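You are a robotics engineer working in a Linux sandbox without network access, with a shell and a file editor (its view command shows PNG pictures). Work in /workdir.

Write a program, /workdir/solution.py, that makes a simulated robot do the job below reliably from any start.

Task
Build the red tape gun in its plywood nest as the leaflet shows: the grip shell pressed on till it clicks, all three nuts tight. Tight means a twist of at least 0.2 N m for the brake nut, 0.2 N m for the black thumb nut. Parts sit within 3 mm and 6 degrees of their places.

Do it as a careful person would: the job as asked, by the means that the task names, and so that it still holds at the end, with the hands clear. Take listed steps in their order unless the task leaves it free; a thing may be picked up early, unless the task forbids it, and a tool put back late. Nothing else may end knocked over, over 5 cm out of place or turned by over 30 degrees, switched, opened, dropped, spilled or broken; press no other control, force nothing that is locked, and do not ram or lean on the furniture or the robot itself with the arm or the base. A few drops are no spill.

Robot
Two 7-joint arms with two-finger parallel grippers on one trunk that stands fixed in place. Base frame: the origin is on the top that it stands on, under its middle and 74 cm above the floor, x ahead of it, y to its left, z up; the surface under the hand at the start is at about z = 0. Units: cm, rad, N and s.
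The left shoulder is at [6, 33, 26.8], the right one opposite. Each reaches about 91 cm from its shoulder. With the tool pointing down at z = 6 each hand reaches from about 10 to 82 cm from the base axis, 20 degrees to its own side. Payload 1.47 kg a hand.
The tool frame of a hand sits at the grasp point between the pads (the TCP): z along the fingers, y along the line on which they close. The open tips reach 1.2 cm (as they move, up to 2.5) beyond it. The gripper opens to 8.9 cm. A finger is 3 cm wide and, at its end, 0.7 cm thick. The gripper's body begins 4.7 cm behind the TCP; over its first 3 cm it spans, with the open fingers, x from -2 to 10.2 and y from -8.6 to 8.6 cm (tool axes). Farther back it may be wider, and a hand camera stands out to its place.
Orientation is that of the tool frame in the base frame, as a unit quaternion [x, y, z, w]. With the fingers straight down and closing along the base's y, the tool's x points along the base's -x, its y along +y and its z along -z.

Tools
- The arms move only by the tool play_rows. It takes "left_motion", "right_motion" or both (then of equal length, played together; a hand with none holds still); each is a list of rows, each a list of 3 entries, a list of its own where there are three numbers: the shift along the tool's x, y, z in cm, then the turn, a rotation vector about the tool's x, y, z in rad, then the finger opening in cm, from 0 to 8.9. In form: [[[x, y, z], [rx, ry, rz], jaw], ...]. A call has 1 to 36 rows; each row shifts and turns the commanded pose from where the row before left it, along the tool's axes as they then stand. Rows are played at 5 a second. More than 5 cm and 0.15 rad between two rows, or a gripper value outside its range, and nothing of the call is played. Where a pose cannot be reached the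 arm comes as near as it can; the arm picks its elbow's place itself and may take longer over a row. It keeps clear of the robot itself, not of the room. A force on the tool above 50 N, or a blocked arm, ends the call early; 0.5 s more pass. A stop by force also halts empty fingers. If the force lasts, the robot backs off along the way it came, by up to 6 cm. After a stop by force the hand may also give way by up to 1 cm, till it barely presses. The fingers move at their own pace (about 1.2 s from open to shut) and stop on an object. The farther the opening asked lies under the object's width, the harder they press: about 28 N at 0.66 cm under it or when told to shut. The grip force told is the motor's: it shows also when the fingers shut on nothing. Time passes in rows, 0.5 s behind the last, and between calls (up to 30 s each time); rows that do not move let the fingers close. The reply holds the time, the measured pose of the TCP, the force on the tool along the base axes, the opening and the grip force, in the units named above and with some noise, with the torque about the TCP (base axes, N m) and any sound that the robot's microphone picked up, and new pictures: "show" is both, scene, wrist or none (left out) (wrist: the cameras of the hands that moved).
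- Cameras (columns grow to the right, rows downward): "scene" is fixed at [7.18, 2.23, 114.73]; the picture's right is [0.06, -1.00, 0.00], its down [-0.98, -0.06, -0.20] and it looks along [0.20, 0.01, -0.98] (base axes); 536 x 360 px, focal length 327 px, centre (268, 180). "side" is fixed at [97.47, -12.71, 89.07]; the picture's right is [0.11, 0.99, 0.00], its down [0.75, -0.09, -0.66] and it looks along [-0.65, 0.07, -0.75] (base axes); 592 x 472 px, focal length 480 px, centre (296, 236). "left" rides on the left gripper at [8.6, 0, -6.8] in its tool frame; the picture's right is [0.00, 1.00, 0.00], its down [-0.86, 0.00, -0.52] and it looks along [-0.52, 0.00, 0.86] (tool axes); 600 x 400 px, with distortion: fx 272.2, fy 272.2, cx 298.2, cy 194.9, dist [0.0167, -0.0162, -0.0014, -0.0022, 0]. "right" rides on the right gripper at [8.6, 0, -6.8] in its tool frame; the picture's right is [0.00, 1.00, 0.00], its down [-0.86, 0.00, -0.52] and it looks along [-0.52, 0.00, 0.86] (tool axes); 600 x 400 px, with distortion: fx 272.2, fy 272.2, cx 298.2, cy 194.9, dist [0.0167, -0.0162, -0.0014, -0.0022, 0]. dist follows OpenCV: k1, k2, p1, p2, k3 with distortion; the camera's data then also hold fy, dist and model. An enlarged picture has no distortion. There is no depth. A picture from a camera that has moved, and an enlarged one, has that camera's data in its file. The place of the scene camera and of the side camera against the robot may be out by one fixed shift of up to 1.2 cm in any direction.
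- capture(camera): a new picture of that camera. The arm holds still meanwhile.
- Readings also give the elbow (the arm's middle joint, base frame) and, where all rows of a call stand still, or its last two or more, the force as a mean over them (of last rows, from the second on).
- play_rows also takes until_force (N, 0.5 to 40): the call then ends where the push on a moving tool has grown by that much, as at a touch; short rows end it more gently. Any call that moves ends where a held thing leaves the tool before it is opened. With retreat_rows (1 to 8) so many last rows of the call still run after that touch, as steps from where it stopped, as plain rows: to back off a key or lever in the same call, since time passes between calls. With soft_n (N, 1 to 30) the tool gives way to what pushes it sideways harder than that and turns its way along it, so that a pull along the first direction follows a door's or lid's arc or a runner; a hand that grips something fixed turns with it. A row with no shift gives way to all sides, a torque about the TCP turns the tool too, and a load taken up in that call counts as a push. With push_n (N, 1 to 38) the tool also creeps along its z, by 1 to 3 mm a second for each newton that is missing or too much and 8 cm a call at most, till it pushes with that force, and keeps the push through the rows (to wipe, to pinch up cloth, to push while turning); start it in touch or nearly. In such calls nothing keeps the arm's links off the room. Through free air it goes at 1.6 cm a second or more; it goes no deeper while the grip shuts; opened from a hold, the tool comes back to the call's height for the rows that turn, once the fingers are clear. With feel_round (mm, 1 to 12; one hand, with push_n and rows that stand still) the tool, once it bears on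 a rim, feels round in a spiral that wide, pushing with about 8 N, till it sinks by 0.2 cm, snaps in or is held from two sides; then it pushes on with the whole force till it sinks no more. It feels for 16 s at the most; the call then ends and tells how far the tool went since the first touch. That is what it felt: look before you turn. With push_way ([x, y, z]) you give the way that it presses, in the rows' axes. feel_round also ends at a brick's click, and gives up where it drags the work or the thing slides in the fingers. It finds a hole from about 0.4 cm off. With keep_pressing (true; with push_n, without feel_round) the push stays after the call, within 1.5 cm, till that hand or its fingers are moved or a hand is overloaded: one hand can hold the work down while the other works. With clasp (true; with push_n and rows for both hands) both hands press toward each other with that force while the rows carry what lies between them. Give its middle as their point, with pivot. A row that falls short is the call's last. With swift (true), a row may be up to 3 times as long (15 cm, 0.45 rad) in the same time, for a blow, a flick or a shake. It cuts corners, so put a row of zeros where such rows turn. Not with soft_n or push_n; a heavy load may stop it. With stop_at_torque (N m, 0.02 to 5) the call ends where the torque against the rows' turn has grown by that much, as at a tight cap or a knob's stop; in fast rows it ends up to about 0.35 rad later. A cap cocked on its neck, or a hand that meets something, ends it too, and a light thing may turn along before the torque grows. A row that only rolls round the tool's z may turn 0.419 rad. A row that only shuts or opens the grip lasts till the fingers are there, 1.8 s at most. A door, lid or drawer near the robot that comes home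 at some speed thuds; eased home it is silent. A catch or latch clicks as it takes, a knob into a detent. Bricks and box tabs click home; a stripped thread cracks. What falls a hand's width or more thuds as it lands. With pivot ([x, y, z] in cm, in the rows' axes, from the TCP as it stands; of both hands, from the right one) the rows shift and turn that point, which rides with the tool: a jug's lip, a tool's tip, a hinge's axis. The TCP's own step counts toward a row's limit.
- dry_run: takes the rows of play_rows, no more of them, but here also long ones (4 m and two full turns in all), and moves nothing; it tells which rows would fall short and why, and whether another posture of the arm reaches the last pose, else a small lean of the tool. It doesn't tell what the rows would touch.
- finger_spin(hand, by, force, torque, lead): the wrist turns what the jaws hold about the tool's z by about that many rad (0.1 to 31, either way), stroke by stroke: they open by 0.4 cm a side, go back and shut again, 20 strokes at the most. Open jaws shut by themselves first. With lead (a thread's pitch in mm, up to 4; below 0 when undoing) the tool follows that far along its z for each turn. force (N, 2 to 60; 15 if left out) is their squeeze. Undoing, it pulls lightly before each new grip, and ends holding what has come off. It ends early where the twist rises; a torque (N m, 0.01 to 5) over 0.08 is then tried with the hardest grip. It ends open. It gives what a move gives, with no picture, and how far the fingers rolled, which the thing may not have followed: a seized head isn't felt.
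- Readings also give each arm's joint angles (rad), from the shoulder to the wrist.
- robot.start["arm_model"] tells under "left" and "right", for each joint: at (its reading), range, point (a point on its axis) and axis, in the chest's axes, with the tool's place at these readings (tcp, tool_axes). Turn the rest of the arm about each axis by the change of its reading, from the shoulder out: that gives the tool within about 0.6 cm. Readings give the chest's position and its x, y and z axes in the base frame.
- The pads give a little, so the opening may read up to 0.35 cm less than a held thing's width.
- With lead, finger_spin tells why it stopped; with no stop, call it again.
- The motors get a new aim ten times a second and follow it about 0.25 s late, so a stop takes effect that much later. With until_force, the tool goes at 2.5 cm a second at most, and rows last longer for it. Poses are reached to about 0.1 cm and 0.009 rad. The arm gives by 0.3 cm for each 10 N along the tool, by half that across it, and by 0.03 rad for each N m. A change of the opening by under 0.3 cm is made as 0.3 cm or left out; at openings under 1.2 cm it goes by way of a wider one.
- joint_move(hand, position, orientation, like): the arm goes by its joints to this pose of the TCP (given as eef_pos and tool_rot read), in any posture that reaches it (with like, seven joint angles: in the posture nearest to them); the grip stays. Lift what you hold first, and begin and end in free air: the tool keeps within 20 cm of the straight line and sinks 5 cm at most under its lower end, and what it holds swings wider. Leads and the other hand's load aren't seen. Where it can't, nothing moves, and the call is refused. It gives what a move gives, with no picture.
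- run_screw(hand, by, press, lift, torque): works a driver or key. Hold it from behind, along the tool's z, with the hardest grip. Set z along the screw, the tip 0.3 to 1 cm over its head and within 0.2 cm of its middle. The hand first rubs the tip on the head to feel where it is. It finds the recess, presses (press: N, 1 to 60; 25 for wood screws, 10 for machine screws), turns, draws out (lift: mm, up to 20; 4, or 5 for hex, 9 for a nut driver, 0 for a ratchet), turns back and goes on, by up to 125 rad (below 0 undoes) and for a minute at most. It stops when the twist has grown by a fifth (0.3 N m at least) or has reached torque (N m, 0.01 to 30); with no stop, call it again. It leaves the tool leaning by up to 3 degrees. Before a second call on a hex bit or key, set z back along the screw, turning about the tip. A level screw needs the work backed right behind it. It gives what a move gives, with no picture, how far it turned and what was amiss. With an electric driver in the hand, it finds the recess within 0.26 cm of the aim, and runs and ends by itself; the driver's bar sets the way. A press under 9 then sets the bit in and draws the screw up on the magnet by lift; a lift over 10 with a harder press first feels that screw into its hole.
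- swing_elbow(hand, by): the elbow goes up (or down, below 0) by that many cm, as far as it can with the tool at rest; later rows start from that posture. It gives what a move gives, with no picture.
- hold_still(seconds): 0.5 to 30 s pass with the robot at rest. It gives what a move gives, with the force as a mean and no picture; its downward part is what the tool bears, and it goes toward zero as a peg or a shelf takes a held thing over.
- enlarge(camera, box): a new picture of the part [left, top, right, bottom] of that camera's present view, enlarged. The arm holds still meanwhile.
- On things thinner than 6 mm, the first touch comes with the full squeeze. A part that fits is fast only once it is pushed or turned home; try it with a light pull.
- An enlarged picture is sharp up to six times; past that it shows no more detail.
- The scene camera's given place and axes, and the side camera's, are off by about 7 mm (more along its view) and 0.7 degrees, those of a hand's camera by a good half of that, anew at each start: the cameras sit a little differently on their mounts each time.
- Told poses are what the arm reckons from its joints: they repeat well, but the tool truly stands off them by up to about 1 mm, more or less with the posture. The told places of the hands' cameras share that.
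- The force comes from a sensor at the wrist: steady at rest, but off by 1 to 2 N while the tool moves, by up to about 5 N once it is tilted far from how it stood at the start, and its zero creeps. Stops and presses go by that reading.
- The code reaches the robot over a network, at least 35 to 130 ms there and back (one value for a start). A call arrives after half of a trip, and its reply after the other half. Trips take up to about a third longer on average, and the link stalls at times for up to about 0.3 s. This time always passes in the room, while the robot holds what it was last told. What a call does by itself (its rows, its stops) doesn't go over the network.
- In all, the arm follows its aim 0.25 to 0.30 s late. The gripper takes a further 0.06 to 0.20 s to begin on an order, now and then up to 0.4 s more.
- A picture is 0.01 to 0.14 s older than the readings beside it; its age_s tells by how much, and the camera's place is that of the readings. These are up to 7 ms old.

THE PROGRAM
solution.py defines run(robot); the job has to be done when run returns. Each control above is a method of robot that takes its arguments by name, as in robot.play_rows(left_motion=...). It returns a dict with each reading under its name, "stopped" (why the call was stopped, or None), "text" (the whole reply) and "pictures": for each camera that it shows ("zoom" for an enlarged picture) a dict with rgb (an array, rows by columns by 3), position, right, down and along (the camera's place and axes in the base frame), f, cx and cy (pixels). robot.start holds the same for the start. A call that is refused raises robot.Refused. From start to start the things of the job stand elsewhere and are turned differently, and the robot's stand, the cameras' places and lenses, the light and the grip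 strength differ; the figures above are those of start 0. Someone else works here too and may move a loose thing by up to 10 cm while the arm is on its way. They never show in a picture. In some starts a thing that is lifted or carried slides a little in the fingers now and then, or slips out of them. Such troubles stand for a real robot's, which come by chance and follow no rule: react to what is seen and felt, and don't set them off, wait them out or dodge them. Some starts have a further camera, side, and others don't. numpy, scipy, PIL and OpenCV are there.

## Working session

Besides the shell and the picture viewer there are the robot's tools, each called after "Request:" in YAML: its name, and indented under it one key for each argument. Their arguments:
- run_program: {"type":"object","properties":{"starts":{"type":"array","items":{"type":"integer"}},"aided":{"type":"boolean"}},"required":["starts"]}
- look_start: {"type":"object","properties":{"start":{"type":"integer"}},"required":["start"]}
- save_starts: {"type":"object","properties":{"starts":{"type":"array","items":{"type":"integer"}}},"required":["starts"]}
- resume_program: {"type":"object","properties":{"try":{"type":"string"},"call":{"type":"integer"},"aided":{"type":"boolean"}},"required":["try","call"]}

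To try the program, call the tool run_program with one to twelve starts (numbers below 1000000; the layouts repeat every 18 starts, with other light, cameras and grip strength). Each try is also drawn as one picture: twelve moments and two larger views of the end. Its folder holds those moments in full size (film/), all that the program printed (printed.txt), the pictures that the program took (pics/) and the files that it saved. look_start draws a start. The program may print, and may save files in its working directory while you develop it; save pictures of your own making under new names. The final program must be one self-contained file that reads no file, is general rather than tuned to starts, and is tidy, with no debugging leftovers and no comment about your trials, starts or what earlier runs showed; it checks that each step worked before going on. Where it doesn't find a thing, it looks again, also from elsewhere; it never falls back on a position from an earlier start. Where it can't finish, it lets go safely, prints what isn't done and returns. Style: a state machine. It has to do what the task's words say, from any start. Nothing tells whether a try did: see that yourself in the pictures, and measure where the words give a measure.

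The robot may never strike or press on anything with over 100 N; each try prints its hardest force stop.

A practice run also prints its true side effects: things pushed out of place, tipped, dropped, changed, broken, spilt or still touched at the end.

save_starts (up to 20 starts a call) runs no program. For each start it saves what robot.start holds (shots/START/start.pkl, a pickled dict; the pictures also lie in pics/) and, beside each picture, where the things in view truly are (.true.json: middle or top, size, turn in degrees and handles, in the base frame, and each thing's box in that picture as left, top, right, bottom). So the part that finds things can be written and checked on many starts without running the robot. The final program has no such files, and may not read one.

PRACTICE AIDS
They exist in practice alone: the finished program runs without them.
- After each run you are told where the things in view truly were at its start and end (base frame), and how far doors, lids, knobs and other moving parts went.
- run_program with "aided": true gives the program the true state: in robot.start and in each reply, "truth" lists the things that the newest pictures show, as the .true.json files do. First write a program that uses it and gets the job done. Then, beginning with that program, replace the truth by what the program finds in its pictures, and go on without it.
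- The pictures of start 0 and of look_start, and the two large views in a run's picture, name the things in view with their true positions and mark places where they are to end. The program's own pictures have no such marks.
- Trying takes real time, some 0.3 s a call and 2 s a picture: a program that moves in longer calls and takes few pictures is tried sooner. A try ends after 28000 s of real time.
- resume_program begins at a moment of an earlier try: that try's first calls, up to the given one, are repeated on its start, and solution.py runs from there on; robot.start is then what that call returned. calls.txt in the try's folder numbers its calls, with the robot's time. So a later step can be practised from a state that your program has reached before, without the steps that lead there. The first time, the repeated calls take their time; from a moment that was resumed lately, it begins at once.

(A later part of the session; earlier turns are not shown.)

```bash
cd /workdir; cat dev/src/10_geom.py dev/src/20_frame.py dev/src/30_view.py
```

```text
import contextlib
import functools
import itertools
import math
from dataclasses import dataclass

import cv2
import numpy as np
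from scipy.optimize import least_squares
from scipy.spatial.transform import Rotation

UP = np.array([0.0, 0.0, 1.0])
FULL_TURN = 2 * math.pi


# ---------------------------------------------------------------- poses (4 x 4 matrices, cm)

def pose(rotation=None, position=(0.0, 0.0, 0.0)):
    result = np.eye(4)
    if rotation is not None:
        result[:3, :3] = rotation
    result[:3, 3] = position
    return result


def shift(x=0.0, y=0.0, z=0.0):
    return pose(None, (x, y, z))


def turn(x=0.0, y=0.0, z=0.0):
    return pose(cv2.Rodrigues(np.array([x, y, z], float))[0])


def twist(values):
    """The pose of three shifts and a rotation vector."""
    return shift(*values[:3]) @ turn(*values[3:6])


def inverse(a):
    return pose(a[:3, :3].T, -a[:3, :3].T @ a[:3, 3])


def place(a, points):
    return np.asarray(points, float) @ a[:3, :3].T + a[:3, 3]


def rotation_between(a, b):
    """The rotation vector from pose a to pose b, in a's axes."""
    return Rotation.from_matrix(a[:3, :3].T @ b[:3, :3]).as_rotvec()


def angle_between(a, b):
    return float(np.linalg.norm(rotation_between(a, b)))


def distance(a, b):
    return float(np.linalg.norm(a[:3, 3] - b[:3, 3]))


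def blend(a, b, share):
    turned = a @ turn(*(share * rotation_between(a, b)))
    return pose(turned[:3, :3], (1 - share) * a[:3, 3] + share * b[:3, 3])


def in_steps(waypoints, step, swing):
    """The poses after the first waypoint, at most step and swing apart."""
    poses = []
    for a, b in zip(waypoints, waypoints[1:]):
        count = math.ceil(max(distance(a, b) / step, angle_between(a, b) / swing) - 1e-6)
        poses += [blend(a, b, (index + 1) / count) for index in range(count)]
    return poses or waypoints[-1:]


def heading(a):
    return math.atan2(a[1, 0], a[0, 0])


def wrap(angle):
    return (angle + math.pi) % FULL_TURN - math.pi


def lean(a):
    """How far a pose's z is off the vertical."""
    return math.acos(min(1.0, max(-1.0, a[2, 2])))


def unit(vectors):
    vectors = np.asarray(vectors, float)
    return vectors / np.maximum(np.linalg.norm(vectors, axis=-1, keepdims=True), 1e-9)


def ring(centre, radius, count=16):
    angles = np.arange(count) * FULL_TURN / count
    return np.asarray(centre, float) + radius * np.c_[np.cos(angles), np.sin(angles)]


def rectangle(x0, x1, y0, y1):
    return np.array([[x0, y0], [x1, y0], [x1, y1], [x0, y1]], float)


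def stadium(half_span, radius, count=7):
    """The outline round two circles at y = +-half_span."""
    angles = np.linspace(0, math.pi, count)
    end = np.c_[radius * np.cos(angles), half_span + radius * np.sin(angles)]
    return np.vstack([end, -end])


def strip(a, b, width):
    """The outline of a wall from a to b."""
    a, b = np.asarray(a, float), np.asarray(b, float)
    side = unit([a[1] - b[1], b[0] - a[0]]) * width / 2
    return np.array([a - side, b - side, b + side, a + side])


def at_height(outline, z):
    return np.c_[outline, np.full(len(outline), z)]


# ---------------------------------------------------------------- shapes

class Shape:
    """A rigid thing: edges that a camera can see, and convex blocks that hide and collide."""

    def __init__(self, spacing=0.25):
        self.spacing = spacing
        self.points = np.zeros((0, 3))
        self.tangents = np.zeros((0, 3))
        self.red = np.zeros(0, bool)
        self.rods = np.zeros((0, 7))
        self.planes = np.zeros((0, 1, 4))
        self.hulls = []
        self.corners = np.zeros((0, 3))
        self.skin = np.zeros((0, 3))

    def _add_edge(self, points, tangents):
        self.points = np.vstack([self.points, points])
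        self.tangents = np.vstack([self.tangents, unit(tangents)])
        self.red = np.r_[self.red, np.zeros(len(points), bool)]
        return self

    def mark_red(self):
        """The edges so far run anticlockwise round a red face."""
        self.red[:] = True
        return self

    def _steps(self, length, least=1):
        count = max(least, round(length / self.spacing))
        return (np.arange(count) + 0.5) / count

    def line(self, a, b):
        a, b = np.asarray(a, float), np.asarray(b, float)
        steps = self._steps(np.linalg.norm(b - a))[:, None]
        return self._add_edge(a + steps * (b - a), np.tile(b - a, (len(steps), 1)))

    def path(self, outline, z, closed=True):
        corners = at_height(outline, z)
        for a, b in list(zip(corners, np.roll(corners, -1, 0)))[:None if closed else -1]:
            self.line(a, b)
        return self

    def circle(self, centre, radius, z, start=0.0, sweep=FULL_TURN):
        angles = start + sweep * self._steps(radius * sweep, round(2 * sweep))
        outward = np.c_[np.cos(angles), np.sin(angles)]
        return self._add_edge(at_height(np.asarray(centre) + radius * outward, z),
                              at_height(outward[:, ::-1] * [-1, 1], 0.0))

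    def _add_rod(self, core, radius):
        """The two sides of something round about the edges of core; their places depend on the viewer."""
        rows = [[*point, *along, side * radius] for point, along in zip(core.points, core.tangents) for side in (-1, 1)]
        self.rods = np.vstack([self.rods, rows])
        return self

    def rod(self, centre, radius, z0, z1):
        return self._add_rod(Shape(1.5 * self.spacing).line((*centre, z0), (*centre, z1)), radius)

    def rounded_rim(self, outline, z, radius):
        return self._add_rod(Shape(self.spacing).path(outline, z), radius)

    def block(self, outline, z0, z1):
        """An upright convex prism; the outline runs anticlockwise."""
        outline = np.asarray(outline, float)
        normals = unit((np.roll(outline, -1, 0) - outline)[:, ::-1] * [1, -1])
        sides = np.c_[normals, np.zeros(len(outline)), -(normals * outline).sum(1)]
        planes = np.vstack([sides, [0, 0, 1, -z1], [0, 0, -1, z0]])
        faces = max(len(planes), self.planes.shape[1])
        self.planes = np.array([np.resize(block, (faces, 4)) for block in (*self.planes, planes)])
        bottom, top = at_height(outline, z0), at_height(outline, z1)
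        self.hulls.append(np.vstack([bottom, top]))
        self.corners = np.vstack(self.hulls)
        for a, b in (*zip(top, bottom), *zip(top, np.roll(top, 1, 0))):
            count = math.ceil(np.linalg.norm(b - a) / max(0.8, 2 * self.spacing))
            self.skin = np.vstack([self.skin, np.linspace(a, b, count, endpoint=False)])
        return self

    def cylinder(self, centre, radius, z0, z1):
        self.circle(centre, radius, z0).circle(centre, radius, z1).rod(centre, radius, z0, z1)
        return self.block(ring(centre, radius), z0, z1)

    def inside(self):
        """Some points spread through the blocks."""
        points = np.random.default_rng(0).uniform(self.corners.min(0), self.corners.max(0), (3000, 3))
        return points[self.gap(points) < -0.02][:80]

    def edges(self, eye):
        """Edge points, tangents and red marks for a viewer at eye, hidden ones included."""
        axis, along, radius = np.hsplit(self.rods, [3, 6])
        toward = eye - axis - along * ((eye - axis) * along).sum(1, keepdims=True)
        sine = np.clip(radius / np.maximum(np.linalg.norm(toward, axis=1, keepdims=True), 1e-6), -1, 1)
        toward = unit(toward)
        sides = axis + radius * (sine * toward + np.sqrt(1 - sine ** 2) * np.cross(along, toward))
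        return (np.vstack([self.points, sides]), np.vstack([self.tangents, along]),
                np.r_[self.red, np.zeros(len(sides), bool)])

    def hides(self, points, eye, margin=-0.015):
        """Which points lie behind one of the blocks, grown by margin, as seen from eye."""
        normals, offsets = self.planes[..., :3], self.planes[..., 3:] - margin
        near = normals @ points.T + offsets
        change = near - (normals @ eye)[..., None] - offsets
        share = near / np.where(np.abs(change) < 1e-9, 1e-9, change)
        enter = np.where(change > -1e-9, share, 0.0).max(1)
        leave = np.where(change > -1e-9, 1.0, share).min(1)
        return (np.maximum(enter, 0.0) < np.minimum(leave, 1.0)).any(0)

    def gap(self, points):
        """For each point, no more than its distance from the blocks; negative inside."""
        return (self.planes[..., :3] @ points.T + self.planes[..., 3:]).max(1).min(0)


# ---------------------------------------------------------------- the frame and its nest
# The frame's axes: the origin is on the table under the spindle, y runs along the grip, z is up.

FRAME_TOP = 1.2
NEST_TOP = 1.4
NEST_OUTLINE = rectangle(-4.97, 14.78, -8.88, 20.25)
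GRIP_MIDDLE, GRIP_TOP, STUD_SPAN = (1.2, 12.5), 2.6, 3.3
SPINDLE, SPINDLE_TOP = (0.0, 0.0), 9.0
POSTS, POST_TOP = ((6.4, 6.2), (8.2, -3.6)), 7.9
ROLLER_PIN, ROLLER_PIN_TOP = (9.2, 1.2), 7.0
GUIDE_PINS, WIPER_PINS, THIN_PIN_TOP = ((8.4, 4.6), (10.6, 3.8)), ((10.8, -1.4), (11.4, -3.0)), 5.2
FRAME_OUTLINE = np.array([
    [2.09, -1.62], [6.33, -2.4], [6.86, -2.72], [7.22, -4.11], [7.64, -4.55], [8.26, -4.7], [11.69, -4.06],
    [12.26, -3.68], [12.51, -3.08], [11.7, 3.85], [11.52, 4.35], [11.01, 4.82], [7.46, 6.85], [6.81, 7.31],
    [3.02, 8.26]])


def frame_shape():
    shape = Shape(0.2)
    shape.path(FRAME_OUTLINE, FRAME_TOP, closed=False).line((-0.07, 7.09, FRAME_TOP), (-0.8, 2.53, FRAME_TOP))
    shape.circle(SPINDLE, 2.57, FRAME_TOP, 1.95, 3.55).mark_red()
    for a, b in zip(FRAME_OUTLINE[:-1], FRAME_OUTLINE[1:]):
        beside = 0.3 * unit([b[1] - a[1], a[0] - b[0]])
        shape.block(strip(a + beside, b + beside, 0.36), 1.0, NEST_TOP)
    shape.path(stadium(4.13, 1.57, 13) + GRIP_MIDDLE, GRIP_TOP)
    shape.block(stadium(4.1, 1.6) + GRIP_MIDDLE, FRAME_TOP, GRIP_TOP)
    for along in (-STUD_SPAN, STUD_SPAN):
        stud = np.add(GRIP_MIDDLE, (0, along))
        shape.circle(stud, 0.29, 3.48).block(ring(stud, 0.35, 8), GRIP_TOP, 3.4)
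    pins = [(SPINDLE, 0.4, SPINDLE_TOP), (ROLLER_PIN, 0.3, ROLLER_PIN_TOP)]
    pins += [(post, 0.3, POST_TOP) for post in POSTS]
    pins += [(pin, 0.2, THIN_PIN_TOP) for pin in GUIDE_PINS + WIPER_PINS]
    for centre, radius, top in pins:
        shape.circle(centre, radius - 0.1, top).rod(centre, radius, FRAME_TOP + 0.2, top - 0.3)
        shape.block(ring(centre, radius, 8), FRAME_TOP, top - 0.1)
    return shape


def nest_shape():
    shape = Shape(0.5).path(NEST_OUTLINE, NEST_TOP - 0.02)
    for screw in ((9.0, -7.59), (-3.68, -7.59), (-3.68, 18.94)):
        shape.circle(screw, 0.39, NEST_TOP + 0.07)
    for x0, x1, y0, y1 in ((4.0, 14.78, 9.0, 20.25), (-4.97, -3.4, -8.88, 20.25), (-4.97, 14.78, -8.88, -5.4)):
        shape.block(rectangle(x0, x1, y0, y1), 0.0, NEST_TOP - 0.04)
    return shape.block(NEST_OUTLINE, 0.0, FRAME_TOP - 0.1)


# ---------------------------------------------------------------- pictures and edge fitting

REDNESS = np.array([1.0, -1.5, 0.5])
DIRECTIONS = 8


def in_sight(points, eye, things):
    """Which points are not behind one of the things, as seen from eye."""
    seen = np.ones(len(points), bool)
    rays = unit(points - eye)
    for thing in things:
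        near = seen & (np.linalg.norm(np.cross(rays, thing.centre - eye), axis=1) < thing.kind.radius)
        if near.any():
            back = inverse(thing.where)
            seen[near] = ~thing.kind.shape.hides(place(back, points[near]), place(back, eye))
    return seen


def contrast(layer, width):
    """In percent, how far each pixel lies above the mean of a square of this width."""
    return np.round(100 * (layer - cv2.blur(layer, (width, width)))).astype(np.int8)


def direction_of(normals):
    return np.round(np.arctan2(normals[:, 1], normals[:, 0]) * DIRECTIONS / math.pi).astype(int) % DIRECTIONS


class View:
    """An undistorted picture, the pose of its camera, and the hand and things that may stand in its way."""

    def __init__(self, picture, camera, hand, things):
        self.camera, self.hand, self.things = camera, hand, things
        self.focal = picture["f"]
        self.centre = np.array([picture["cx"], picture["cy"]]) - 0.5
        self.rgb = cv2.GaussianBlur(picture["rgb"].astype(np.float32), (0, 0), 0.9)
        sharp = self.rgb - 0.6 * cv2.GaussianBlur(self.rgb, (0, 0), 2.5)
        self.slopes = (cv2.Sobel(sharp, -1, 1, 0, scale=0.125), cv2.Sobel(sharp, -1, 0, 1, scale=0.125))
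        self.noise = max(0.2, float(np.median(np.linalg.norm(self.slopes[0][::3, ::3], axis=2))))
        self.responses = {}

    def tints(self):
        """Per pixel: the hue, the saturation and the brightness against the grey table."""
        logs = np.log(self.rgb + 8.0)
        chroma = np.stack([logs[..., 0] - logs[..., 2], 2 * logs[..., 1] - logs[..., 0] - logs[..., 2]], -1)
        chroma *= np.float32([1.0, 0.577])
        grey = np.linalg.norm(chroma, axis=2) < 0.25
        if grey.any():
            chroma -= np.median(chroma[grey], axis=0)
        light = logs.mean(2)
        hue = (np.arctan2(chroma[..., 1], chroma[..., 0]) + 1.5) % FULL_TURN - 1.5
        return hue, np.linalg.norm(chroma, axis=2), light - np.median(light)

    def edge_field(self):
        """Per pixel: an edge's strength (0 to 1), and that times the cosine and sine of twice its direction."""
        uu, uv, vv = ((a * b).sum(2) for a, b in itertools.combinations_with_replacement(self.slopes, 2))
        return np.array([uu + vv, uu - vv, 2 * uv]) / (uu + vv + (3 * self.noise) ** 2)

    def unexplained(self, floor, skip=None):
        """Per pixel: 0 where a known thing shows, else 1; of things no higher than floor, only the rims count."""
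        mask = np.ones(self.rgb.shape[:2], np.float32)
        for thing in (self.hand, *self.things):
            for hull in thing.kind.shape.hulls if thing.kind is not skip else ():
                points = place(thing.where, hull)
                outline = cv2.convexHull(np.clip(self.project(points), -5000, 5000).astype(np.int32))
                cv2.polylines(mask, [outline], True, 0.0, 7)
                if points[:, 2].max() > floor:
                    cv2.fillConvexPoly(mask, outline, 0.0)
        return mask

    def edge_layers(self, size, mask=1.0):
        """For each direction, per pixel: how much more than round about there is such an edge within size (px)."""
        _, cosine, sine = self.edge_field * mask
        disc = cv2.getStructuringElement(cv2.MORPH_ELLIPSE, (2 * size - 1, 2 * size - 1))
        return np.array([contrast(cv2.dilate(np.maximum(0, cosine * math.cos(angle) + sine * math.sin(angle)) ** 2,
                                             disc), 6 * size + 9)
                         for angle in np.arange(DIRECTIONS) * FULL_TURN / DIRECTIONS])

    def edge_response(self, pixels, normals, tolerance):
        """How well edges of these normals show within tolerance (px) of the pixels."""
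        size = max(1, round(tolerance))
        if size not in self.responses:
            self.responses[size] = np.pad(self.edge_layers(size), ((0, 0), (1, 1), (1, 1)))
        layers = self.responses[size]
        index = np.clip(pixels + 1.5, 0, np.array(layers.shape[:0:-1]) - 1).astype(int)
        return layers[direction_of(normals), index[..., 1], index[..., 0]] * np.float32(0.01)

    def project(self, points):
        local = place(inverse(self.camera), points)
        return self.centre + self.focal * local[..., :2] / np.maximum(local[..., 2:], 0.5)

    def pixels_per_cm(self, point):
        return self.focal / max(1.0, float(place(inverse(self.camera), point)[2]))

    def contains(self, pixels, border=3):
        height, width = self.rgb.shape[:2]
        return ((pixels >= border) & (pixels < [width - border, height - border])).all(-1)

    def sees(self, points, skip=None):
        """Which points are in the picture and not behind anything other than the shape skip."""
        seen = self.contains(self.project(points))
        blockers = [thing for thing in (self.hand, *self.things) if thing.kind.shape is not skip]
        seen[seen] = in_sight(points[seen], self.camera[:3, 3], blockers)
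        return seen

    def visible_edges(self, shape, where, blocked=True):
        """The shape's edge points that show (own frame), their pixels, picture normals and red marks."""
        eye = place(inverse(where), self.camera[:3, 3])
        points, tangents, red = shape.edges(eye)
        keep = ~shape.hides(points, eye)
        if blocked:
            keep &= self.sees(place(where, points), skip=shape)
        points, tangents = points[keep], tangents[keep]
        pixels = self.project(place(where, points))
        along = unit(self.project(place(where, points + 0.01 * tangents)) - pixels)
        return points, pixels, along[:, ::-1] * [1, -1], red[keep]

    def sample(self, image, pixels):
        pixels = pixels.astype(np.float32)
        return cv2.remap(image, pixels[..., 0], pixels[..., 1], cv2.INTER_LINEAR,
                         borderMode=cv2.BORDER_REPLICATE)

    def edges_across(self, pixels, normals, red, reach, count=4):
        """The strongest picture edges along each normal: their offsets (px) and strengths (0 to 1)."""
        steps = np.arange(-math.ceil(reach) - 1, math.ceil(reach) + 2)
        line = pixels[:, None] + steps[:, None] * normals[:, None]
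        aside = 1.5 * (normals[:, ::-1] * [1, -1])[:, None]
        du, dv = (sum(self.sample(slope, line + k * aside) for k in (-1, 0, 1)) / 3 for slope in self.slopes)
        nu, nv = normals[:, 0, None, None], normals[:, 1, None, None]
        rise = du * nu + dv * nv
        across = np.linalg.norm(rise, axis=2)
        level = across - np.linalg.norm(du * nv - dv * nu, axis=2)
        across[red] = level[red] = rise[red] @ REDNESS
        before, here, after = across[:, :-2], across[:, 1:-1], across[:, 2:]
        level = np.where((here >= before) & (here > after), level[:, 1:-1], 0.0)
        level = np.where(level > np.maximum(self.noise, 0.12 * level.max(1, keepdims=True)), level, 0.0)
        offsets = steps[1:-1] + 0.5 * (before - after) / np.minimum(before - 2 * here + after, -1e-6)
        best = np.argsort(-level, axis=1)[:, :count]
        level = np.take_along_axis(level, best, 1)
        offsets = np.where(level > 0, np.take_along_axis(offsets, best, 1), 1e3)
        return offsets, level ** 2 / (level ** 2 + (3 * self.noise) ** 2)


class Match:
    """A shape's edges paired with the picture edges near them in one view."""

    def __init__(self, view, shape, where, reach):
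        self.view = view
        self.points, self.pixels, self.normals, red = view.visible_edges(shape, where)
        self.scale = view.pixels_per_cm(place(where, shape.corners.mean(0)))
        if len(self.points):
            self.offsets, self.strengths = view.edges_across(self.pixels, self.normals, red,
                                                             max(3.0, reach * self.scale))

    def moved(self, where):
        """How far (px) each edge point has gone along its normal with the shape at where."""
        return ((self.view.project(place(where, self.points)) - self.pixels) * self.normals).sum(1)

    def errors(self, moved, blur):
        """The offset of the likeliest picture edge of each point, and how far it is trusted."""
        misses = self.offsets - moved[:, None]
        trust = self.strengths / (1 + (misses / max(1.0, blur * self.scale)) ** 2) ** 2
        best = trust.argmax(1)[:, None]
        return np.take_along_axis(misses, best, 1)[:, 0], np.take_along_axis(trust, best, 1)[:, 0]
```

```bash
cd /workdir; cat dev/src/37_search.py dev/src/60_finder.py
```

```text
# ---------------------------------------------------------------- searching the views for a kind of thing

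SEED_CELL, SAMPLES = 0.4, 60
STANDING = (0.3, 0.3, 0.03, 0.003, 0.003, 0.1)
LOOSE = (0.4, 0.4, 0.4, 0.15, 0.15, 0.15)
SETTLING = (0.25, 0.15, 0.09, 0.07)


def best_first(trials):
    return sorted(trials, key=lambda trial: -trial[0])


def seeds_for(kind, views, area, count):
    """The spots of the area (its two corners) where the views best show an unknown thing of the kind's colour.

    A thing has edges in several directions, unlike a shadow's border or the rim of the table.
    """
    xs, ys = (np.arange(low, high, SEED_CELL) for low, high in zip(*area))
    heights = kind.perch + 0.3 + kind.middle[2] * np.array((0.2, 1.0, 2.0) if kind.middle[2] > 2.0 else (1.0,))
    grids = np.stack(np.broadcast_arrays(xs[:, None], ys, heights[:, None, None]), -1)
    totals, weights = np.zeros(grids.shape[:3]), np.full(grids.shape[:3], 0.3)
    spread = max(0.6, 0.45 * kind.radius) / SEED_CELL
    for view in views:
        free = view.unexplained(0.0 if kind is BOARD else NEST_TOP)
        layers = np.dstack([np.ones_like(free), kind.colour.likeness(view), *view.edge_field]) * free[..., None]
        layers = cv2.blur(layers, (5, 5))
        for pixels, total, weight in zip(view.project(grids), totals, weights):
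            samples = view.sample(layers, pixels) * view.contains(pixels)[..., None]
            seen, colour, edges, cosine, sine = cv2.GaussianBlur(samples, (0, 0), spread).transpose(2, 0, 1)
            total += np.sqrt(np.maximum(0.0, colour * (edges - np.hypot(cosine, sine) - 0.1 * seen)))
            weight += seen
    grid, level, seeds = grids[0], (totals / weights).max(0), []
    while len(seeds) < count and level.max() > 0.02:
        seeds.append(grid.reshape(-1, 3)[level.argmax()] * [1, 1, 0])
        level[np.linalg.norm((grid - seeds[-1])[..., :2], axis=2) < max(2.2, kind.radius)] = 0.0
    return seeds


def best_pose(kind, rest, views, seed, reach, cell, yaws=None):
    """The best of the poses on a grid round seed, as (score, pose); rest is the pose at the origin."""
    steps = np.arange(-reach, reach + cell / 2, cell)
    offsets = np.array([(x, y, 0.0) for x in steps for y in steps])
    if yaws is None:
        period = kind.period if lean(rest) < 0.01 else FULL_TURN
        yaws = np.linspace(0, period, max(1, math.ceil(period * kind.radius / (1.5 * cell))), endpoint=False)
    best = (-1.0, None)
    for yaw in yaws:
        where = shift(*seed) @ turn(z=yaw) @ rest
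        total, weight = np.zeros(len(offsets)), 30
        for view in views:
            points, _, normals, _ = view.visible_edges(kind.shape, where)
            pick = np.linspace(0, len(points) - 1, min(len(points), 90)).astype(int)
            if len(pick) > 10:
                tolerance = 0.7 * cell * view.pixels_per_cm(seed)
                pixels = view.project(place(where, points[pick]) + offsets[:, None])
                total += view.edge_response(pixels, normals[pick], tolerance).sum(1)
                weight += len(pick)
        if total.max() / weight > best[0]:
            best = (total.max() / weight, shift(*offsets[total.argmax()]) @ where)
    return best


def has_its_colour(kind, where, views):
    """Whether as much of a thing's outline is filled with its kind's colour as should be."""
    points = place(where, kind.shape.inside)
    shares = [view.sample(kind.colour.likeness(view), view.project(points[view.sees(points, kind.shape)])[None])
              for view in views if view.sees(points, kind.shape).any()]
    return bool(shares) and kind.colour.share[0] <= np.mean(np.hstack(shares)) <= kind.colour.share[1]


def upright_fits(kind, views, seed, floors, reach):
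    """Fits, as (score, pose), of a kind that stands on one of the floors within reach of seed."""
    cell = 0.05 * kind.radius + 0.11
    trials = (best_pose(kind, kind.resting(UPRIGHT, floor), views, seed, reach, cell) for floor in floors)
    return [fit(kind, where, views, STANDING, (cell, 0.6 * cell, 0.09, 0.07))[::-1]
            for score, where in trials if score > 0.1]


@functools.lru_cache(maxsize=None)
def attitudes_of(kind):
    """Rotations on a grid over all the ways in which a kind can lie, and how far below its middle it then reaches."""
    step, most, turns = min(0.45, 1.1 / kind.radius), math.pi / (1 + kind.two_way), []
    for tilt in np.linspace(0.0, most, math.ceil(most / step) + 1):
        yaws = np.linspace(0.0, FULL_TURN, max(1, math.ceil(FULL_TURN * math.sin(tilt) / step)), endpoint=False)
        spins = np.linspace(0.0, kind.period, max(1, round(kind.period / step)), endpoint=False)
        turns += [(turn(z=yaw) @ turn(x=tilt) @ turn(z=spin))[:3, :3] for yaw in yaws for spin in spins]
    return [(rotation, ((kind.middle - kind.shape.corners) @ rotation[2]).max()) for rotation in turns]


@functools.lru_cache(maxsize=None)
def template(kind, direction):
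    """From a kind's middle: edge points that show from this direction, a step along each edge, and inner points."""
    eye = kind.middle + 30.0 * unit(direction)
    points, tangents, _ = kind.shape.edges(eye)
    seen = np.flatnonzero(~kind.shape.hides(points, eye))
    seen = seen[np.linspace(0, len(seen) - 1, SAMPLES).astype(int)]
    points = [points[seen], points[seen] + 0.01 * tangents[seen], kind.shape.inside[:SAMPLES // 3]]
    return np.vstack(points) - kind.middle


class Scan:
    """How well one view shows the edges and the colour of a kind, for many places of its middle at once."""

    def __init__(self, kind, view, middles, cell):
        self.kind, self.view, self.middle = kind, view, middles.mean(0)
        self.stride = size = max(1, round(0.7 * cell * view.pixels_per_cm(self.middle)))
        free = view.unexplained(NEST_TOP, skip=LEAFLET)
        colour = cv2.blur(kind.colour.likeness(view) * free, (size, size))
        layers = np.vstack([view.edge_layers(size, free), [contrast(colour, 8 * size + 9)]])
        layers, margin = layers[:, ::size, ::size], math.ceil(3.0 * kind.radius / cell)
        spots = np.round(view.project(middles) / size).astype(int)[:, ::-1]
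        spots = np.clip(spots, -margin, np.array(layers.shape[1:]) + margin)
        layers = np.pad(layers, ((0, 0), *2 * [(2 * margin, 2 * margin + 1)]))
        self.windows = np.lib.stride_tricks.sliding_window_view(layers, np.ptp(spots, axis=0) + 1, (1, 2))
        self.spots, self.corner, self.margin = tuple((spots - spots.min(0)).T), spots.min(0) + 2 * margin, margin

    def votes(self, rotation):
        toward = unit((self.view.camera[:3, 3] - self.middle) @ rotation)
        points = template(self.kind, tuple(np.round(5 * toward).astype(int)))
        pixels = self.view.project(self.middle + points @ rotation.T) - self.view.project(self.middle)
        edge, ahead, inner = np.split(pixels, [SAMPLES, 2 * SAMPLES])
        layers = np.r_[direction_of((ahead - edge)[:, ::-1] * [1, -1]), np.full(len(inner), DIRECTIONS)]
        steps = np.clip(np.round(np.vstack([edge, inner]) / self.stride), -self.margin, self.margin).astype(int)
        rows, columns = (self.corner + steps[:, ::-1]).T
        return self.windows[layers, rows, columns].sum(0, dtype=np.int16)[self.spots]


def tumbled_fits(kind, views, centre, reach):
    """Fits, as (score, pose), of a kind that lies or leans anyhow, its middle within reach (x, y, z) of centre."""
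    cell, trials = 0.07 * kind.radius + 0.15, []
    middles = centre + np.array(list(itertools.product(*(np.arange(-half, half + cell / 2, cell) for half in reach))))
    scans = [Scan(kind, view, middles, cell) for view in views]
    for rotation, depth in attitudes_of(kind) if scans else ():
        votes = sum(scan.votes(rotation) for scan in scans) * (middles[:, 2] > depth - 0.5)
        for _ in range(3):
            best = votes.argmax()
            trials.append((votes[best], pose(rotation, middles[best] - rotation @ kind.middle)))
            if len(attitudes_of(kind)) > 1000:
                break
            votes[np.linalg.norm(middles - middles[best], axis=1) < 2.5 * cell] = 0
    fits = [fit(kind, where, views, LOOSE, (0.4, 0.25, 0.15))[::-1] for _, where in best_first(trials)[:45]]
    fits = [fit(kind, where, views, LOOSE, SETTLING)[::-1] for _, where in best_first(fits)[:15]]
    for _, where in best_first(fits)[:1]:
        fits += [fit(kind, other, views, LOOSE, SETTLING)[::-1] for other in kind.turned_over(where)]
    return fits


def calibrate(views, frame, mount):
    """The camera's true mount and the frame's pose that fit views from several sides, and the fit's score."""
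    targets = []
    for view in views:
        _, where = best_pose(FRAME, turn(z=heading(frame)), [view], frame[:3, 3], 2.5, 0.3, (-0.03, 0.0, 0.03))
        where, _ = fit(FRAME, frame if where is None else where, [view], [1, 1, 1, 0.02, 0.02, 0.03],
                       (0.4, 0.25, 0.15, 0.08))
        targets.append(view.project(place(where, FRAME.shape.corners)))
    spread = np.array([1.0, 1.0, 0.03, 0.002, 0.002, 0.05, 0.6, 0.6, 0.6, 0.012, 0.012, 0.012])

    def locate(values, index):
        views[index].camera = views[index].hand.where @ mount @ twist(values[6:])
        return frame @ twist(values[:6])

    def misses(values):
        corners = [place(locate(values, index), FRAME.shape.corners) for index in range(len(views))]
        pixels = [view.project(points) - target for view, points, target in zip(views, corners, targets)]
        return np.r_[np.ravel(pixels) / 10, values / spread]

    first = least_squares(misses, np.zeros(12), loss="soft_l1", x_scale=spread).x
    values, score = adjust(views, FRAME.shape, locate, spread, (0.15, 0.08, 0.05, 0.03), first)
    return mount @ twist(values[6:]), frame @ twist(values[:6]), score


# ---------------------------------------------------------------- finding things on the bench

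IN_POCKET = (0.1, 0.1, 0.02, 0.002, 0.002, 0.008)
SLID_IN_POCKET = (0.3, 0.3, 0.02, 0.002, 0.002, 0.03)
BEYOND_DOUBT, SURE, PASSABLE, LIKELY = 0.66, 0.55, 0.4, 0.22
DECKS = {BOARD: BOARD_TOP, NEST: NEST_TOP, PLATE: 0.3}
SEARCH_ORDER = (PLATE, ROLL, HUB, WIPER, PAD, BRAKE_NUT, WASHER, *THUMB_NUTS, SHELL, *SLEEVES, ROLLER, GUIDE, SPRING)
STRAY = 9.0


def patch(centre, half_x, half_y):
    return at_height(rectangle(-half_x, half_x, -half_y, half_y) + centre[:2], 0.0)


def is_within(point, area, margin):
    low, high = area
    return np.all((point[:2] > np.subtract(low, margin)) & (point[:2] < np.add(high, margin)))


def showing(views, point):
    return [view for view in views if view.contains(view.project(point), 10)]


class Finder:
    def __init__(self, bench):
        self.bench = bench
        self.frame = self.nest = self.board = self.leaflet = None
        self.loose, self.rounds = [], 0

    @property
    def area(self):
        """Two corners of the part of the table that belongs to this job."""
        middle = self.frame.centre[1]
        return (-6.0, middle - SIDEWAYS), (70.0, middle + SIDEWAYS)

    def add(self, kind, where):
        self.bench.things.append(Thing(kind, where))
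        return self.bench.things[-1]

    def find_frame(self, attempt):
        for middle, toward in ((10.0, math.pi), (-25.0, math.pi), (45.0, math.pi), (10.0, 0.0)):
            views = self.bench.look_with_either(patch(np.array([32.0, middle]), 18.0, 42.0), 42.0,
                                                toward + 0.6 * attempt)
            trials = []
            for seed in seeds_for(FRAME, views, ((0.0, -80.0), (70.0, 80.0)), 5):
                _, where = best_pose(FRAME, shift(-5.5, -1.5), views, seed, 4.0, 0.5)
                trials.append(fit(FRAME, where, views, (1, 1, 0.02, 0.002, 0.002, 0.05), (0.5, 0.3, 0.2, 0.12)))
            where, score = max(trials, key=lambda trial: trial[1], default=(None, 0.0))
            if score > 0.38:
                self.frame, self.nest = self.add(FRAME, where), self.add(NEST, where)
                self.bench.zones.append(Thing(NEXT_BENCH, shift(*self.frame.centre[:2])))
                return
        raise Trouble("the red frame was not found")

    def follow_frame(self, views):
        """Keep up with the frame as it slides in its pocket."""
        last = shift(*self.frame.where[:2, 3]) @ turn(z=heading(self.frame.where))
        where, score = max(fit(FRAME, last, views, IN_POCKET, (0.12, 0.07, 0.04)),
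                           fit(FRAME, last, views, SLID_IN_POCKET, (0.25, 0.18, 0.12, 0.07, 0.04)),
                           key=lambda trial: trial[1])
        if score < 0.14:
            raise Trouble("the frame does not show where it was")
        if score > 0.2:
            self.frame.where = where

    def calibrate(self, arm, attempt):
        """Learn from the frame how the camera really sits on the hand."""
        stations = ((math.pi, 24.0, 0.38), (math.pi / 2, 26.0, 0.66), (0.0, 17.0, 0.38), (-math.pi / 2, 26.0, 0.66),
                    (math.pi, 13.0, 0.52))
        looks = (self.bench.look(arm, self.frame.corners, height, toward + 0.6 * attempt, slant)
                 for toward, height, slant in stations)
        views = list(filter(None, looks))
        if len(views) < 3:
            raise Trouble(f"the {arm.hand} camera got too few views of the frame")
        mount, where, score = calibrate(views, self.frame.where, arm.mount)
        if score < 0.4:
            raise Trouble(f"the {arm.hand} camera's views of the frame do not agree")
        arm.mount, arm.calibrated = mount, True
        self.frame.where = self.nest.where = shift(*where[:2, 3]) @ turn(z=heading(where))

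    def survey(self):
        """Views of the whole area, each spot from two sides; every further round takes other sides."""
        cells = []
        for across, (ahead, toward) in itertools.product((-32.0, 0.0, 32.0), ((8, 0.0), (32, math.pi), (56, math.pi))):
            centre = np.array([ahead, self.frame.centre[1] + across])
            outward = math.copysign(1.0, across + 1.0)
            second = {8: -outward, 32: 0.0, 56: 2.0 * outward}[ahead]
            arm = self.bench.by_nearness(np.maximum(centre, (20.0, -math.inf)))[0]
            cells += [(arm is not self.bench.working, arm, centre, side + 1.3 * self.rounds)
                      for side in (toward, second)]
        self.rounds += 1
        views = []
        for _, first, centre, toward in sorted(cells, key=lambda cell: cell[0]):
            arms = sorted(self.bench.arms, key=lambda arm: arm is not first)
            tries = (self.bench.look(arm, patch(centre, 13.0, 17.0), 32.0, toward) for arm in arms)
            views += itertools.islice(filter(None, tries), 1)
        return views

    def find_fixtures(self, views):
        """The leaflet and the peg board, which the arms have to keep clear of."""
        trials, rest = [], LEAFLET.resting(ON_SIDE)
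        for across in (-12.0, 0.0, 12.0):
            seed = place(self.frame.where, (30.0, 6.8 + across, 0.0))
            yaws = heading(self.frame.where) + np.arange(-0.3, 0.31, 0.04)
            _, where = best_pose(LEAFLET, rest, views, seed, 8.0, 0.7, yaws)
            trials.append(fit(LEAFLET, where, views, (1, 1, 0.05, 0.01, 0.01, 0.05), (0.8, 0.5, 0.3, 0.2, 0.1)))
        leaflet, leaflet_score = max(trials, key=lambda trial: trial[1])
        if leaflet_score < 0.4:
            raise Trouble("the leaflet was not found")
        self.leaflet = self.add(LEAFLET, leaflet)
        trials = []
        for seed in seeds_for(BOARD, views, self.area, 4):
            near = [view for view in views if view.contains(view.project(seed), -50)]
            _, where = best_pose(BOARD, BOARD.resting(), near, seed, 7.0, 0.7)
            trials += [fit(BOARD, where @ turn(z=angle), near, STANDING, (0.6, 0.4, 0.2, 0.1, 0.07))
                       for angle in (0.0, math.pi)]
        board, board_score = max(trials, key=lambda trial: trial[1], default=(None, 0.0))
        if board_score < 0.4:
            self.bench.things.remove(self.leaflet)
            raise Trouble("the peg board was not found")
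        self.board = self.add(BOARD, board)

    def floors_at(self, kind, seed):
        """The heights at which a kind can stand near seed: on the table, on something flat or on what it comes on."""
        floors = {0.0, kind.perch}
        for thing in self.bench.things:
            top = thing.where[2, 3] + DECKS.get(thing.kind, math.inf)
            if top < SPINDLE_TOP and thing.kind.shape.gap(place(inverse(thing.where), [seed + top * UP]))[0] < 2.0:
                floors.add(round(top, 1))
        return sorted(floors)

    def is_possible(self, kind, where):
        """Whether a thing could rest so: in the area, not sunk into anything, and not up in the air."""
        thing = Thing(kind, where)
        points = place(where, kind.shape.inside)
        gaps = [other.kind.shape.gap(place(inverse(other.where), points)) for other in self.bench.things]
        is_sunk = np.mean(np.min([*gaps, points[:, 2]], axis=0) < -0.15) > 0.15
        is_borne = min(thing.corners[:, 2].min(), self.bench.clearance(thing, (self.leaflet,))) < 0.7
        is_near = is_within(thing.centre, self.area, STRAY) and thing.centre[0] > self.area[0][0]
        return is_near and not is_sunk and (is_borne or abs(where[2, 3] - kind.perch) < 0.2)

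    def plausible(self, kind, fits, views):
        """Those of the fits that could be right, the best first; one view alone counts for less."""
        return [(score * (1.0 if len(views) > 1 else 0.75), where) for score, where in best_first(fits)
                if score > 0.0 and self.is_possible(kind, where)
                and (kind.colour.is_faint and score > BEYOND_DOUBT or has_its_colour(kind, where, views))]

    def standing(self, kind, views, seed):
        near = showing(views, seed + UP)
        fits = upright_fits(kind, near, seed, self.floors_at(kind, seed), 1.0 + 0.6 * kind.radius)
        return self.plausible(kind, fits, near)

    def tumbled(self, kind, views, centre, reach):
        near = showing(views, centre)
        return self.plausible(kind, tumbled_fits(kind, near, centre, reach), near)

    def confirm(self, kind, middle):
        """The score and the pose of a thing near middle, after a close look from several sides."""
        points, views = middle + np.vstack([np.eye(3), -np.eye(3)]) * (kind.radius + 1.5), []
        for toward in (math.pi, 1.0, -1.0):
            views += self.bench.look_with_either(points, 15.0, toward, 0.52)
        return self.identify(kind, middle, views)

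    def identify(self, kind, middle, views):
        """The best fit of a kind in any attitude; an upright one is preferred if it is nearly as good."""
        trials = self.standing(kind, views, middle * [1, 1, 0])
        for score, where in self.tumbled(kind, views, middle, [1.0 + 0.5 * kind.radius] * 3):
            trials.append((0.92 * score, shift(z=max(0.0, -Thing(kind, where).corners[:, 2].min())) @ where))
        return max(trials, key=lambda trial: trial[0], default=(0.0, None))

    def cluttered_places(self):
        """Boxes (middle, reach) where a fallen part does not stand out: among the pins, and at the leaflet's foot."""
        pins = itertools.product((1.0, 9.5), (-3.0, 5.5), (3.2, 7.2))
        boxes = [(place(self.frame.where, spot), (4.5, 4.5, 2.0)) for spot in pins]
        return boxes + [(place(self.leaflet.where, (-0.8, 2.0, along)), (2.2, 4.5, 2.0)) for along in range(-18, 19, 9)]

    def candidates(self, kind, views, area, is_disturbed):
        """Scores and poses of what might be a thing of the kind: upright, then anyhow, then anything that shows."""
        pedestals = itertools.product((-8.3, 8.3), (-5.9, 5.9)) if kind in (PAD, WASHER) else ()
        seeds, trials = seeds_for(kind, views, area, 14), []
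        for spot in [place(self.board.where, (x, y, 0.0)) for x, y in pedestals] + seeds:
            trials += self.standing(kind, views, spot)[:1]
            if trials and trials[-1][0] > SURE:
                yield trials.pop()
        half = 1.5 + 0.7 * kind.radius
        boxes = [(seed + 2.2 * UP, (half, half, 2.0)) for seed in seeds[:8 if is_disturbed else 4]]
        if is_disturbed:
            boxes[2:2] = [box for box in self.cluttered_places() if is_within(box[0], area, 4.5)]
        for centre, reach in boxes:
            trials += self.tumbled(kind, views, centre, reach)[:1]
            if trials and trials[-1][0] > SURE:
                yield trials.pop()
        yield from (trial for trial in best_first(trials)[:5] if trial[0] > LIKELY)
        yield from ((0.0, shift(*seed) @ kind.resting()) for seed in seeds[:2])

    def search(self, kind, views, area, is_disturbed=False):
        """The pose of one more part of a kind, or None; what is doubtful or has been disturbed gets a close look."""
        checked, best = [], (max(PASSABLE, 0.78 * kind.clarity), None)
        for score, where in self.candidates(kind, views, area, is_disturbed):
            middle = place(where, kind.middle)
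            if score > SURE and lean(where) < 0.05 and not is_disturbed:
                return where
            while all(np.linalg.norm(middle - other) > 1.5 for other in checked):
                checked.append(middle)
                score, where = self.confirm(kind, middle)
                if score > min(SURE, 1.2 * kind.clarity):
                    return where
                if score > best[0]:
                    best, middle = (score, where), place(where, kind.middle)
        return best[1]

    def missing(self):
        """The kinds of the parts that have not been found yet."""
        known = [thing.kind for thing in self.bench.things]
        return [kind for kind in SEARCH_ORDER if kind not in known]

    def add_part(self, kind, where):
        self.loose.append(self.add(kind, where))
        if kind is PLATE and where[2, 3] > 0.5:
            self.add(PLATE_REST, shift(z=-PLATE.perch) @ where)
        return self.loose[-1]

    def take_stock(self):
        """Survey the area for the fixtures and for all parts that are still missing."""
        views = self.survey()
        if not self.board:
            self.find_fixtures(views)
        for kind in self.missing():
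            where = self.search(kind, views, self.area)
            if where is not None:
                self.add_part(kind, where)

    def find_again(self, part):
        """Find a part that is not where it was: round about there, or else anywhere; false if it does not show."""
        with self.bench.without(part):
            views = []
            for toward in (math.pi, 1.0, -1.0):
                views += self.bench.look_with_either(patch(part.centre, 14.0, 14.0), 26.0, toward)
            where = self.search(part.kind, views, (part.centre[:2] - 15.0, part.centre[:2] + 15.0), True)
            if where is None:
                where = self.search(part.kind, self.survey(), self.area, True)
        if where is not None:
            part.where = where
        return where is not None
```

```bash
cd /workdir; sed -n 1,300p dev/src/70_job.py
```

```text
# ---------------------------------------------------------------- the job, as a state machine

HOVER = 7.0
MOST_TROUBLES, MOST_APPROACHES, MOST_REMEDIES = 8, 14, 3
IN_HAND = (0.12, 0.04, 0.04, 0.008, 0.02, 0.015)
SLID_IN_HAND = (0.04, 0.04, 0.6, 0.02, 0.25, 0.03)
ON_PIN = (0.3, 0.3, 0.1, 0.01, 0.01, 0.15)
SNAP_FORCE, NUDGE_FORCE = 46.0, 8.0
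SNUG_TORQUE, FULL_TORQUE = 0.32, 0.45
THREAD_LENGTH, SAFELY_ON = 0.55, 0.8


@dataclass
class Step:
    """A part's seat in the frame's axes and the height of its underside when it first meets the frame.

    straddle is the opening at which the fingertips can press on the part; a nut has a pitch (mm).
    """
    kind: Kind
    seat: np.ndarray
    entry: float
    straddle: float = 0.0
    pitch: float = 0.0

    @property
    def height(self):
        return self.seat[2, 3]

    @property
    def is_fastened(self):
        return self.kind is SHELL or self.pitch > 0.0


def on_pins(pins, height):
    return shift(*pins[0], height) @ turn(z=math.atan2(*np.subtract(pins[1], pins[0])[::-1]))


STEPS = (
    Step(SHELL, shift(*GRIP_MIDDLE, GRIP_TOP + 0.05) @ turn(z=math.pi / 2), 3.5),
    Step(WIPER, on_pins(WIPER_PINS, NEST_TOP - 0.05), THIN_PIN_TOP),
    Step(GUIDE, on_pins(GUIDE_PINS, FRAME_TOP), THIN_PIN_TOP),
    Step(ROLLER, shift(*ROLLER_PIN, FRAME_TOP), ROLLER_PIN_TOP, 1.2),
    *(Step(sleeve, shift(*post, FRAME_TOP), POST_TOP, 0.9) for sleeve, post in zip(SLEEVES, POSTS)),
    Step(PLATE, shift(*ROLLER_PIN, 6.4), POST_TOP, 1.5),
    *(Step(nut, shift(*post, 6.7), POST_TOP, pitch=1.0) for nut, post in zip(THUMB_NUTS, POSTS)),
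    Step(PAD, shift(*SPINDLE, FRAME_TOP), SPINDLE_TOP, 1.5),
    Step(HUB, shift(*SPINDLE, 1.6), SPINDLE_TOP, 1.3),
    Step(ROLL, shift(*SPINDLE, 1.75), 4.55),
    Step(SPRING, shift(*SPINDLE, 5.6), SPINDLE_TOP, 1.05),
    Step(WASHER, shift(*SPINDLE, 6.8), SPINDLE_TOP, 1.2),
    Step(BRAKE_NUT, shift(*SPINDLE, 7.2), SPINDLE_TOP, pitch=1.25),
)


def around(thing, margin):
    return np.vstack([thing.corners + margin * way for way in (*np.eye(3), *-np.eye(3))])


class Job:
    """Each state is a method that gives the next state.

    Once:      start, find_frame, calibrate, take_stock
    Each part: choose_part, (seek), approach, (drag), locate, grasp, (set_down), carry, align, engage, lower,
               let_go, inspect, (snap, tighten, loosen, nudge)
    Otherwise: recover, give_up, finish, report
    """

    def __init__(self, robot):
        self.robot, self.bench = robot, Bench(robot)
        self.finder = Finder(self.bench)
        self.is_stocked, self.done, self.doubts = False, 0, []
        self.arm = self.pick = self.landing = self.after_grasp = None
        self.begin_step(None)

    def begin_step(self, part):
        self.part, self.failed_picks = part, []
        self.troubles = self.approaches = self.remedies = 0
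        self.is_placed = self.is_fast = False

    @property
    def step(self):
        return STEPS[self.done]

    @property
    def frame(self):
        return self.finder.frame

    @property
    def seat(self):
        return self.frame.where @ self.landing.where

    # ---- getting to know the bench

    def start(self):
        for arm in self.bench.arms:
            arm.follow([shift(-3.0, 0.0, HIGH_HEIGHT - arm.tool[2, 3]) @ arm.tool])
        return self.find_frame

    def find_frame(self):
        self.finder.find_frame(self.troubles)
        return self.calibrate

    def calibrate(self):
        for arm in self.bench.by_nearness(self.frame.centre):
            if not arm.calibrated:
                self.finder.calibrate(arm, self.troubles)
        return self.take_stock

    def take_stock(self):
        self.finder.take_stock()
        if self.finder.missing() and self.finder.rounds < 3:
            return self.take_stock
        self.is_stocked = True
        return self.choose_part

    # ---- fetching a part

    def choose_part(self):
        if self.done == len(STEPS):
            return self.finish
        self.begin_step(next((part for part in self.finder.loose if part.kind is self.step.kind), None))
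        return self.approach if self.part else self.seek

    def seek(self):
        """Look for a part that is not where it was, or that has not shown yet."""
        finder, kind = self.finder, self.step.kind
        if not self.part:
            finder.take_stock()
            self.part = next((part for part in finder.loose if part.kind is kind), None)
        elif not finder.find_again(self.part):
            raise Trouble(f"the {kind.name} was not found again")
        if not self.part:
            raise Trouble(f"the {kind.name} was not found")
        self.is_placed = False
        return self.approach

    def fitters(self):
        """The arms that may put the part on: those that are neither folded up nor stretched out there, if any."""
        seat = self.frame.where @ self.step.seat
        arms = self.bench.by_nearness(seat[:, 3])
        return [arm for arm in arms if 24.0 < arm.polar(seat)[0] < 71.0] or arms

    def seatings(self, arm, pick):
        is_fit = pick.grip.exact and arm in self.fitters()
        rests = turned_alike(self.step.kind, self.frame.where @ self.step.seat) if is_fit else ()
        return landings(self.bench, arm, self.part, pick.grip, pick.hold, rests, MOST_DROP)

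    def plans(self):
        """Picks, each with its arm and the state to follow it: straight to the seat, or by way of the table."""
        part = self.part
        arms = self.bench.by_nearness(part.centre, self.frame.centre)
        options = functools.lru_cache(maxsize=None)(functools.partial(picks, self.bench, part=part))

        def leaves_it(grade, is_firm):
            return lambda _, pick: pick.is_firm == is_firm and table_rest(part.kind, pick.grip, pick.hold)[0] == grade

        stages = [(self.set_down, leaves_it(grade, is_firm), SLOPES)
                  for grade in (STANDS, RIGHTS_ITSELF, LIES_ON_SIDE, LIES_ANYHOW) for is_firm in (True, False)]
        stages.insert(0, (self.carry, self.seatings, SLOPES[:1]))
        stages.insert(2, (self.carry, self.seatings, SLOPES[1:]))
        for state, suits, choices in stages:
            for slopes, arm in itertools.product(choices, arms):
                untried = (pick for pick in options(arm, slopes=slopes) if not self.has_failed(arm, pick))
                for pick in itertools.islice((pick for pick in untried if suits(arm, pick)), 4):
                    yield arm, pick, state

    def has_failed(self, arm, pick):
        return any(taker is arm and distance(pick.tool, tool) < 0.4 and angle_between(pick.tool, tool) < 0.2
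                   for taker, tool in self.failed_picks)

    def approach(self):
        self.approaches += 1
        if self.approaches > MOST_APPROACHES:
            return self.give_up
        for arm, pick, state in self.plans():
            self.bench.call_on(arm)
            arm.jaw = pick.opening
            self.failed_picks.append((arm, pick.tool))
            has_arrived = self.bench.travel(arm, backed_off(pick.tool, HOVER), [pick.tool])
            self.failed_picks.pop()
            if has_arrived:
                self.arm, self.pick, self.after_grasp, self.is_placed = arm, pick, state, False
                self.part.where = pick.tool @ pick.hold
                return self.locate
        self.failed_picks.clear()
        return self.drag

    def drag(self):
        """Draw a part that no hand can take into the open, with the fingertips on its top."""
        bench, part = self.bench, self.part
        for arm, tool, move in drags(bench, part)[:12]:
            bench.call_on(arm)
            arm.jaw = 0.0
            if bench.travel(arm, shift(z=2.0) @ tool, [tool, move @ tool]):
                down = shift(z=part.centre[2] - part.corners[:, 2].max())
                if arm.follow([down @ tool], step=0.25, until_force=3.0):
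                    arm.draw(move)
                    part.where = move @ part.where
                arm.rise(HOVER)
                return self.seek
        raise Trouble(f"no hand can take the {part.kind.name}")

    def clear_height(self):
        """How far above its grasp the hand's tips are clear of the part."""
        tips = Thing(gripper(round(self.pick.opening, 1)), self.pick.tool).corners[:, 2].min()
        return self.part.corners[:, 2].max() + 1.0 - tips

    def locate(self):
        """Look at the part from the hover and again from just above it: it may have been moved."""
        arm, part = self.arm, self.part
        for is_near in (False, True):
            if is_near:
                arm.move([backed_off(self.pick.tool, self.clear_height())])
            view = self.bench.view(arm, around(part, 1.2))
            where, score = fit(part.kind, part.where, [view], STANDING, (0.3, 0.2, 0.1, 0.05, 0.03))
            if score < 0.5 * part.kind.clarity:
                return self.seek
            part.where, old = where, self.pick
            self.pick = plan_pick(self.bench, arm, part, where, old.grip, old.tilt, old.aside, caution=0.75)
            if not self.pick:
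                self.pick = old
                self.failed_picks.append((arm, old.tool))
                return self.approach
        return self.grasp

    def check_grip(self):
        if not self.is_gripping():
            raise Trouble(f"the {self.part.kind.name} is not between the fingers")

    def is_gripping(self):
        return -0.45 < self.arm.width - self.pick.grip.width < 0.25

    def grasp(self):
        arm, part, pick = self.arm, self.part, self.pick
        self.failed_picks.append((arm, pick.tool))
        arm.move([backed_off(pick.tool, self.clear_height() - 0.5)])
        arm.follow([pick.tool], step=0.4, until_force=5.0)
        missed = place(inverse(arm.tool), pick.tool[:3, 3])
        if np.linalg.norm(missed) > 0.3:
            raise Trouble(f"the fingers met something on their way to the {part.kind.name}")
        pick.hold = shift(missed[0], 0.0, missed[2]) @ pick.hold
        arm.set_jaw(0.0)
        self.check_grip()
        self.failed_picks.pop()
        arm.load, arm.hold, arm.heard = part, pick.hold, ""
        arm.rise(HOVER)
        return self.after_grasp

    def sight_load(self):
        """See how the part lies in the hand, where it may have slid down or swung.

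        Gives the view, and whether the part was seen.
        """
        self.check_grip()
        arm, part = self.arm, self.part
        view = self.bench.view(arm, np.vstack([around(part, 0.8), part.corners - 2.0 * UP]))
        expected = arm.tool @ self.pick.hold
        pads = pointing_down((expected @ self.pick.grip.axes)[:3, 3], heading(arm.tool))
        where, score = fit(part.kind, expected, [view], IN_HAND, (0.12, 0.07, 0.04, 0.025), pads)
        slid, better = fit(part.kind, expected, [view], SLID_IN_HAND, (0.4, 0.25, 0.12, 0.07, 0.04, 0.025), pads)
        is_seen = max(score, better) > 0.4 * part.kind.clarity
        if is_seen and better > score + 0.08:
            where, self.pick.hold = slid, inverse(arm.tool) @ slid
        if is_seen:
            arm.hold, part.where = inverse(arm.tool) @ where, where
        return view, is_seen

    def release(self):
        self.arm.load = None
        self.arm.set_jaw(self.pick.grip.width + RELEASE_PLAY)
        self.arm.rise(HOVER)

    def landings_aside(self):
        """Where to leave the part: upright if the hold allows it, or else so that the next pick can stand it up."""
        bench, finder, arm, part, grip = self.bench, self.finder, self.arm, self.part, self.pick.grip
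        grade, rest = table_rest(part.kind, grip, arm.hold)
        (_, right), (_, left) = finder.area
        area = ((14.0, right + 6.0), (58.0, left - 6.0))
        radius = part.kind.radius * (1.0 if grade == STANDS else 1.4)
        takers = [arm] if arm in self.fitters() else [arm, self.fitters()[0]]
        on_table = [[shift(*spot) @ turn(z=yaw) @ rest for yaw in np.arange(16) * FULL_TURN / 16]
                    for spot in bench.free_spots(takers, area, radius, self.frame.centre)[:24]]

        def handy(rests, ledge=None, tipping=UPRIGHT):
            gaps = [bench.clearance(Thing(part.kind, where @ tipping), (part, ledge)) for where in rests]
            clear = [where for where, gap in zip(rests, gaps) if gap > (0.6 if ledge else 1.5)]
            return landings(bench, arm, part, grip, arm.hold, clear, MOST_DROP_ON_TABLE + 0.1)

        if grade == LIES_ON_SIDE:
            ledges = (finder.nest, finder.board) if part.kind in (WIPER, GUIDE) else ()
            choices = [(ledge, *rests_on_edges(rest, ledge)) for ledge in ledges]
            for ledge, rests, tipping in choices + [(None, rests, UPRIGHT) for rests in on_table[:6:2]]:
                useful = (landing for landing in handy(rests, ledge, tipping)
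                          if can_be_stood_up(bench, part.kind, landing.where @ tipping))
                yield from itertools.islice(useful, 3)
        for rests in on_table:
            yield from handy(rests)[:3]
```

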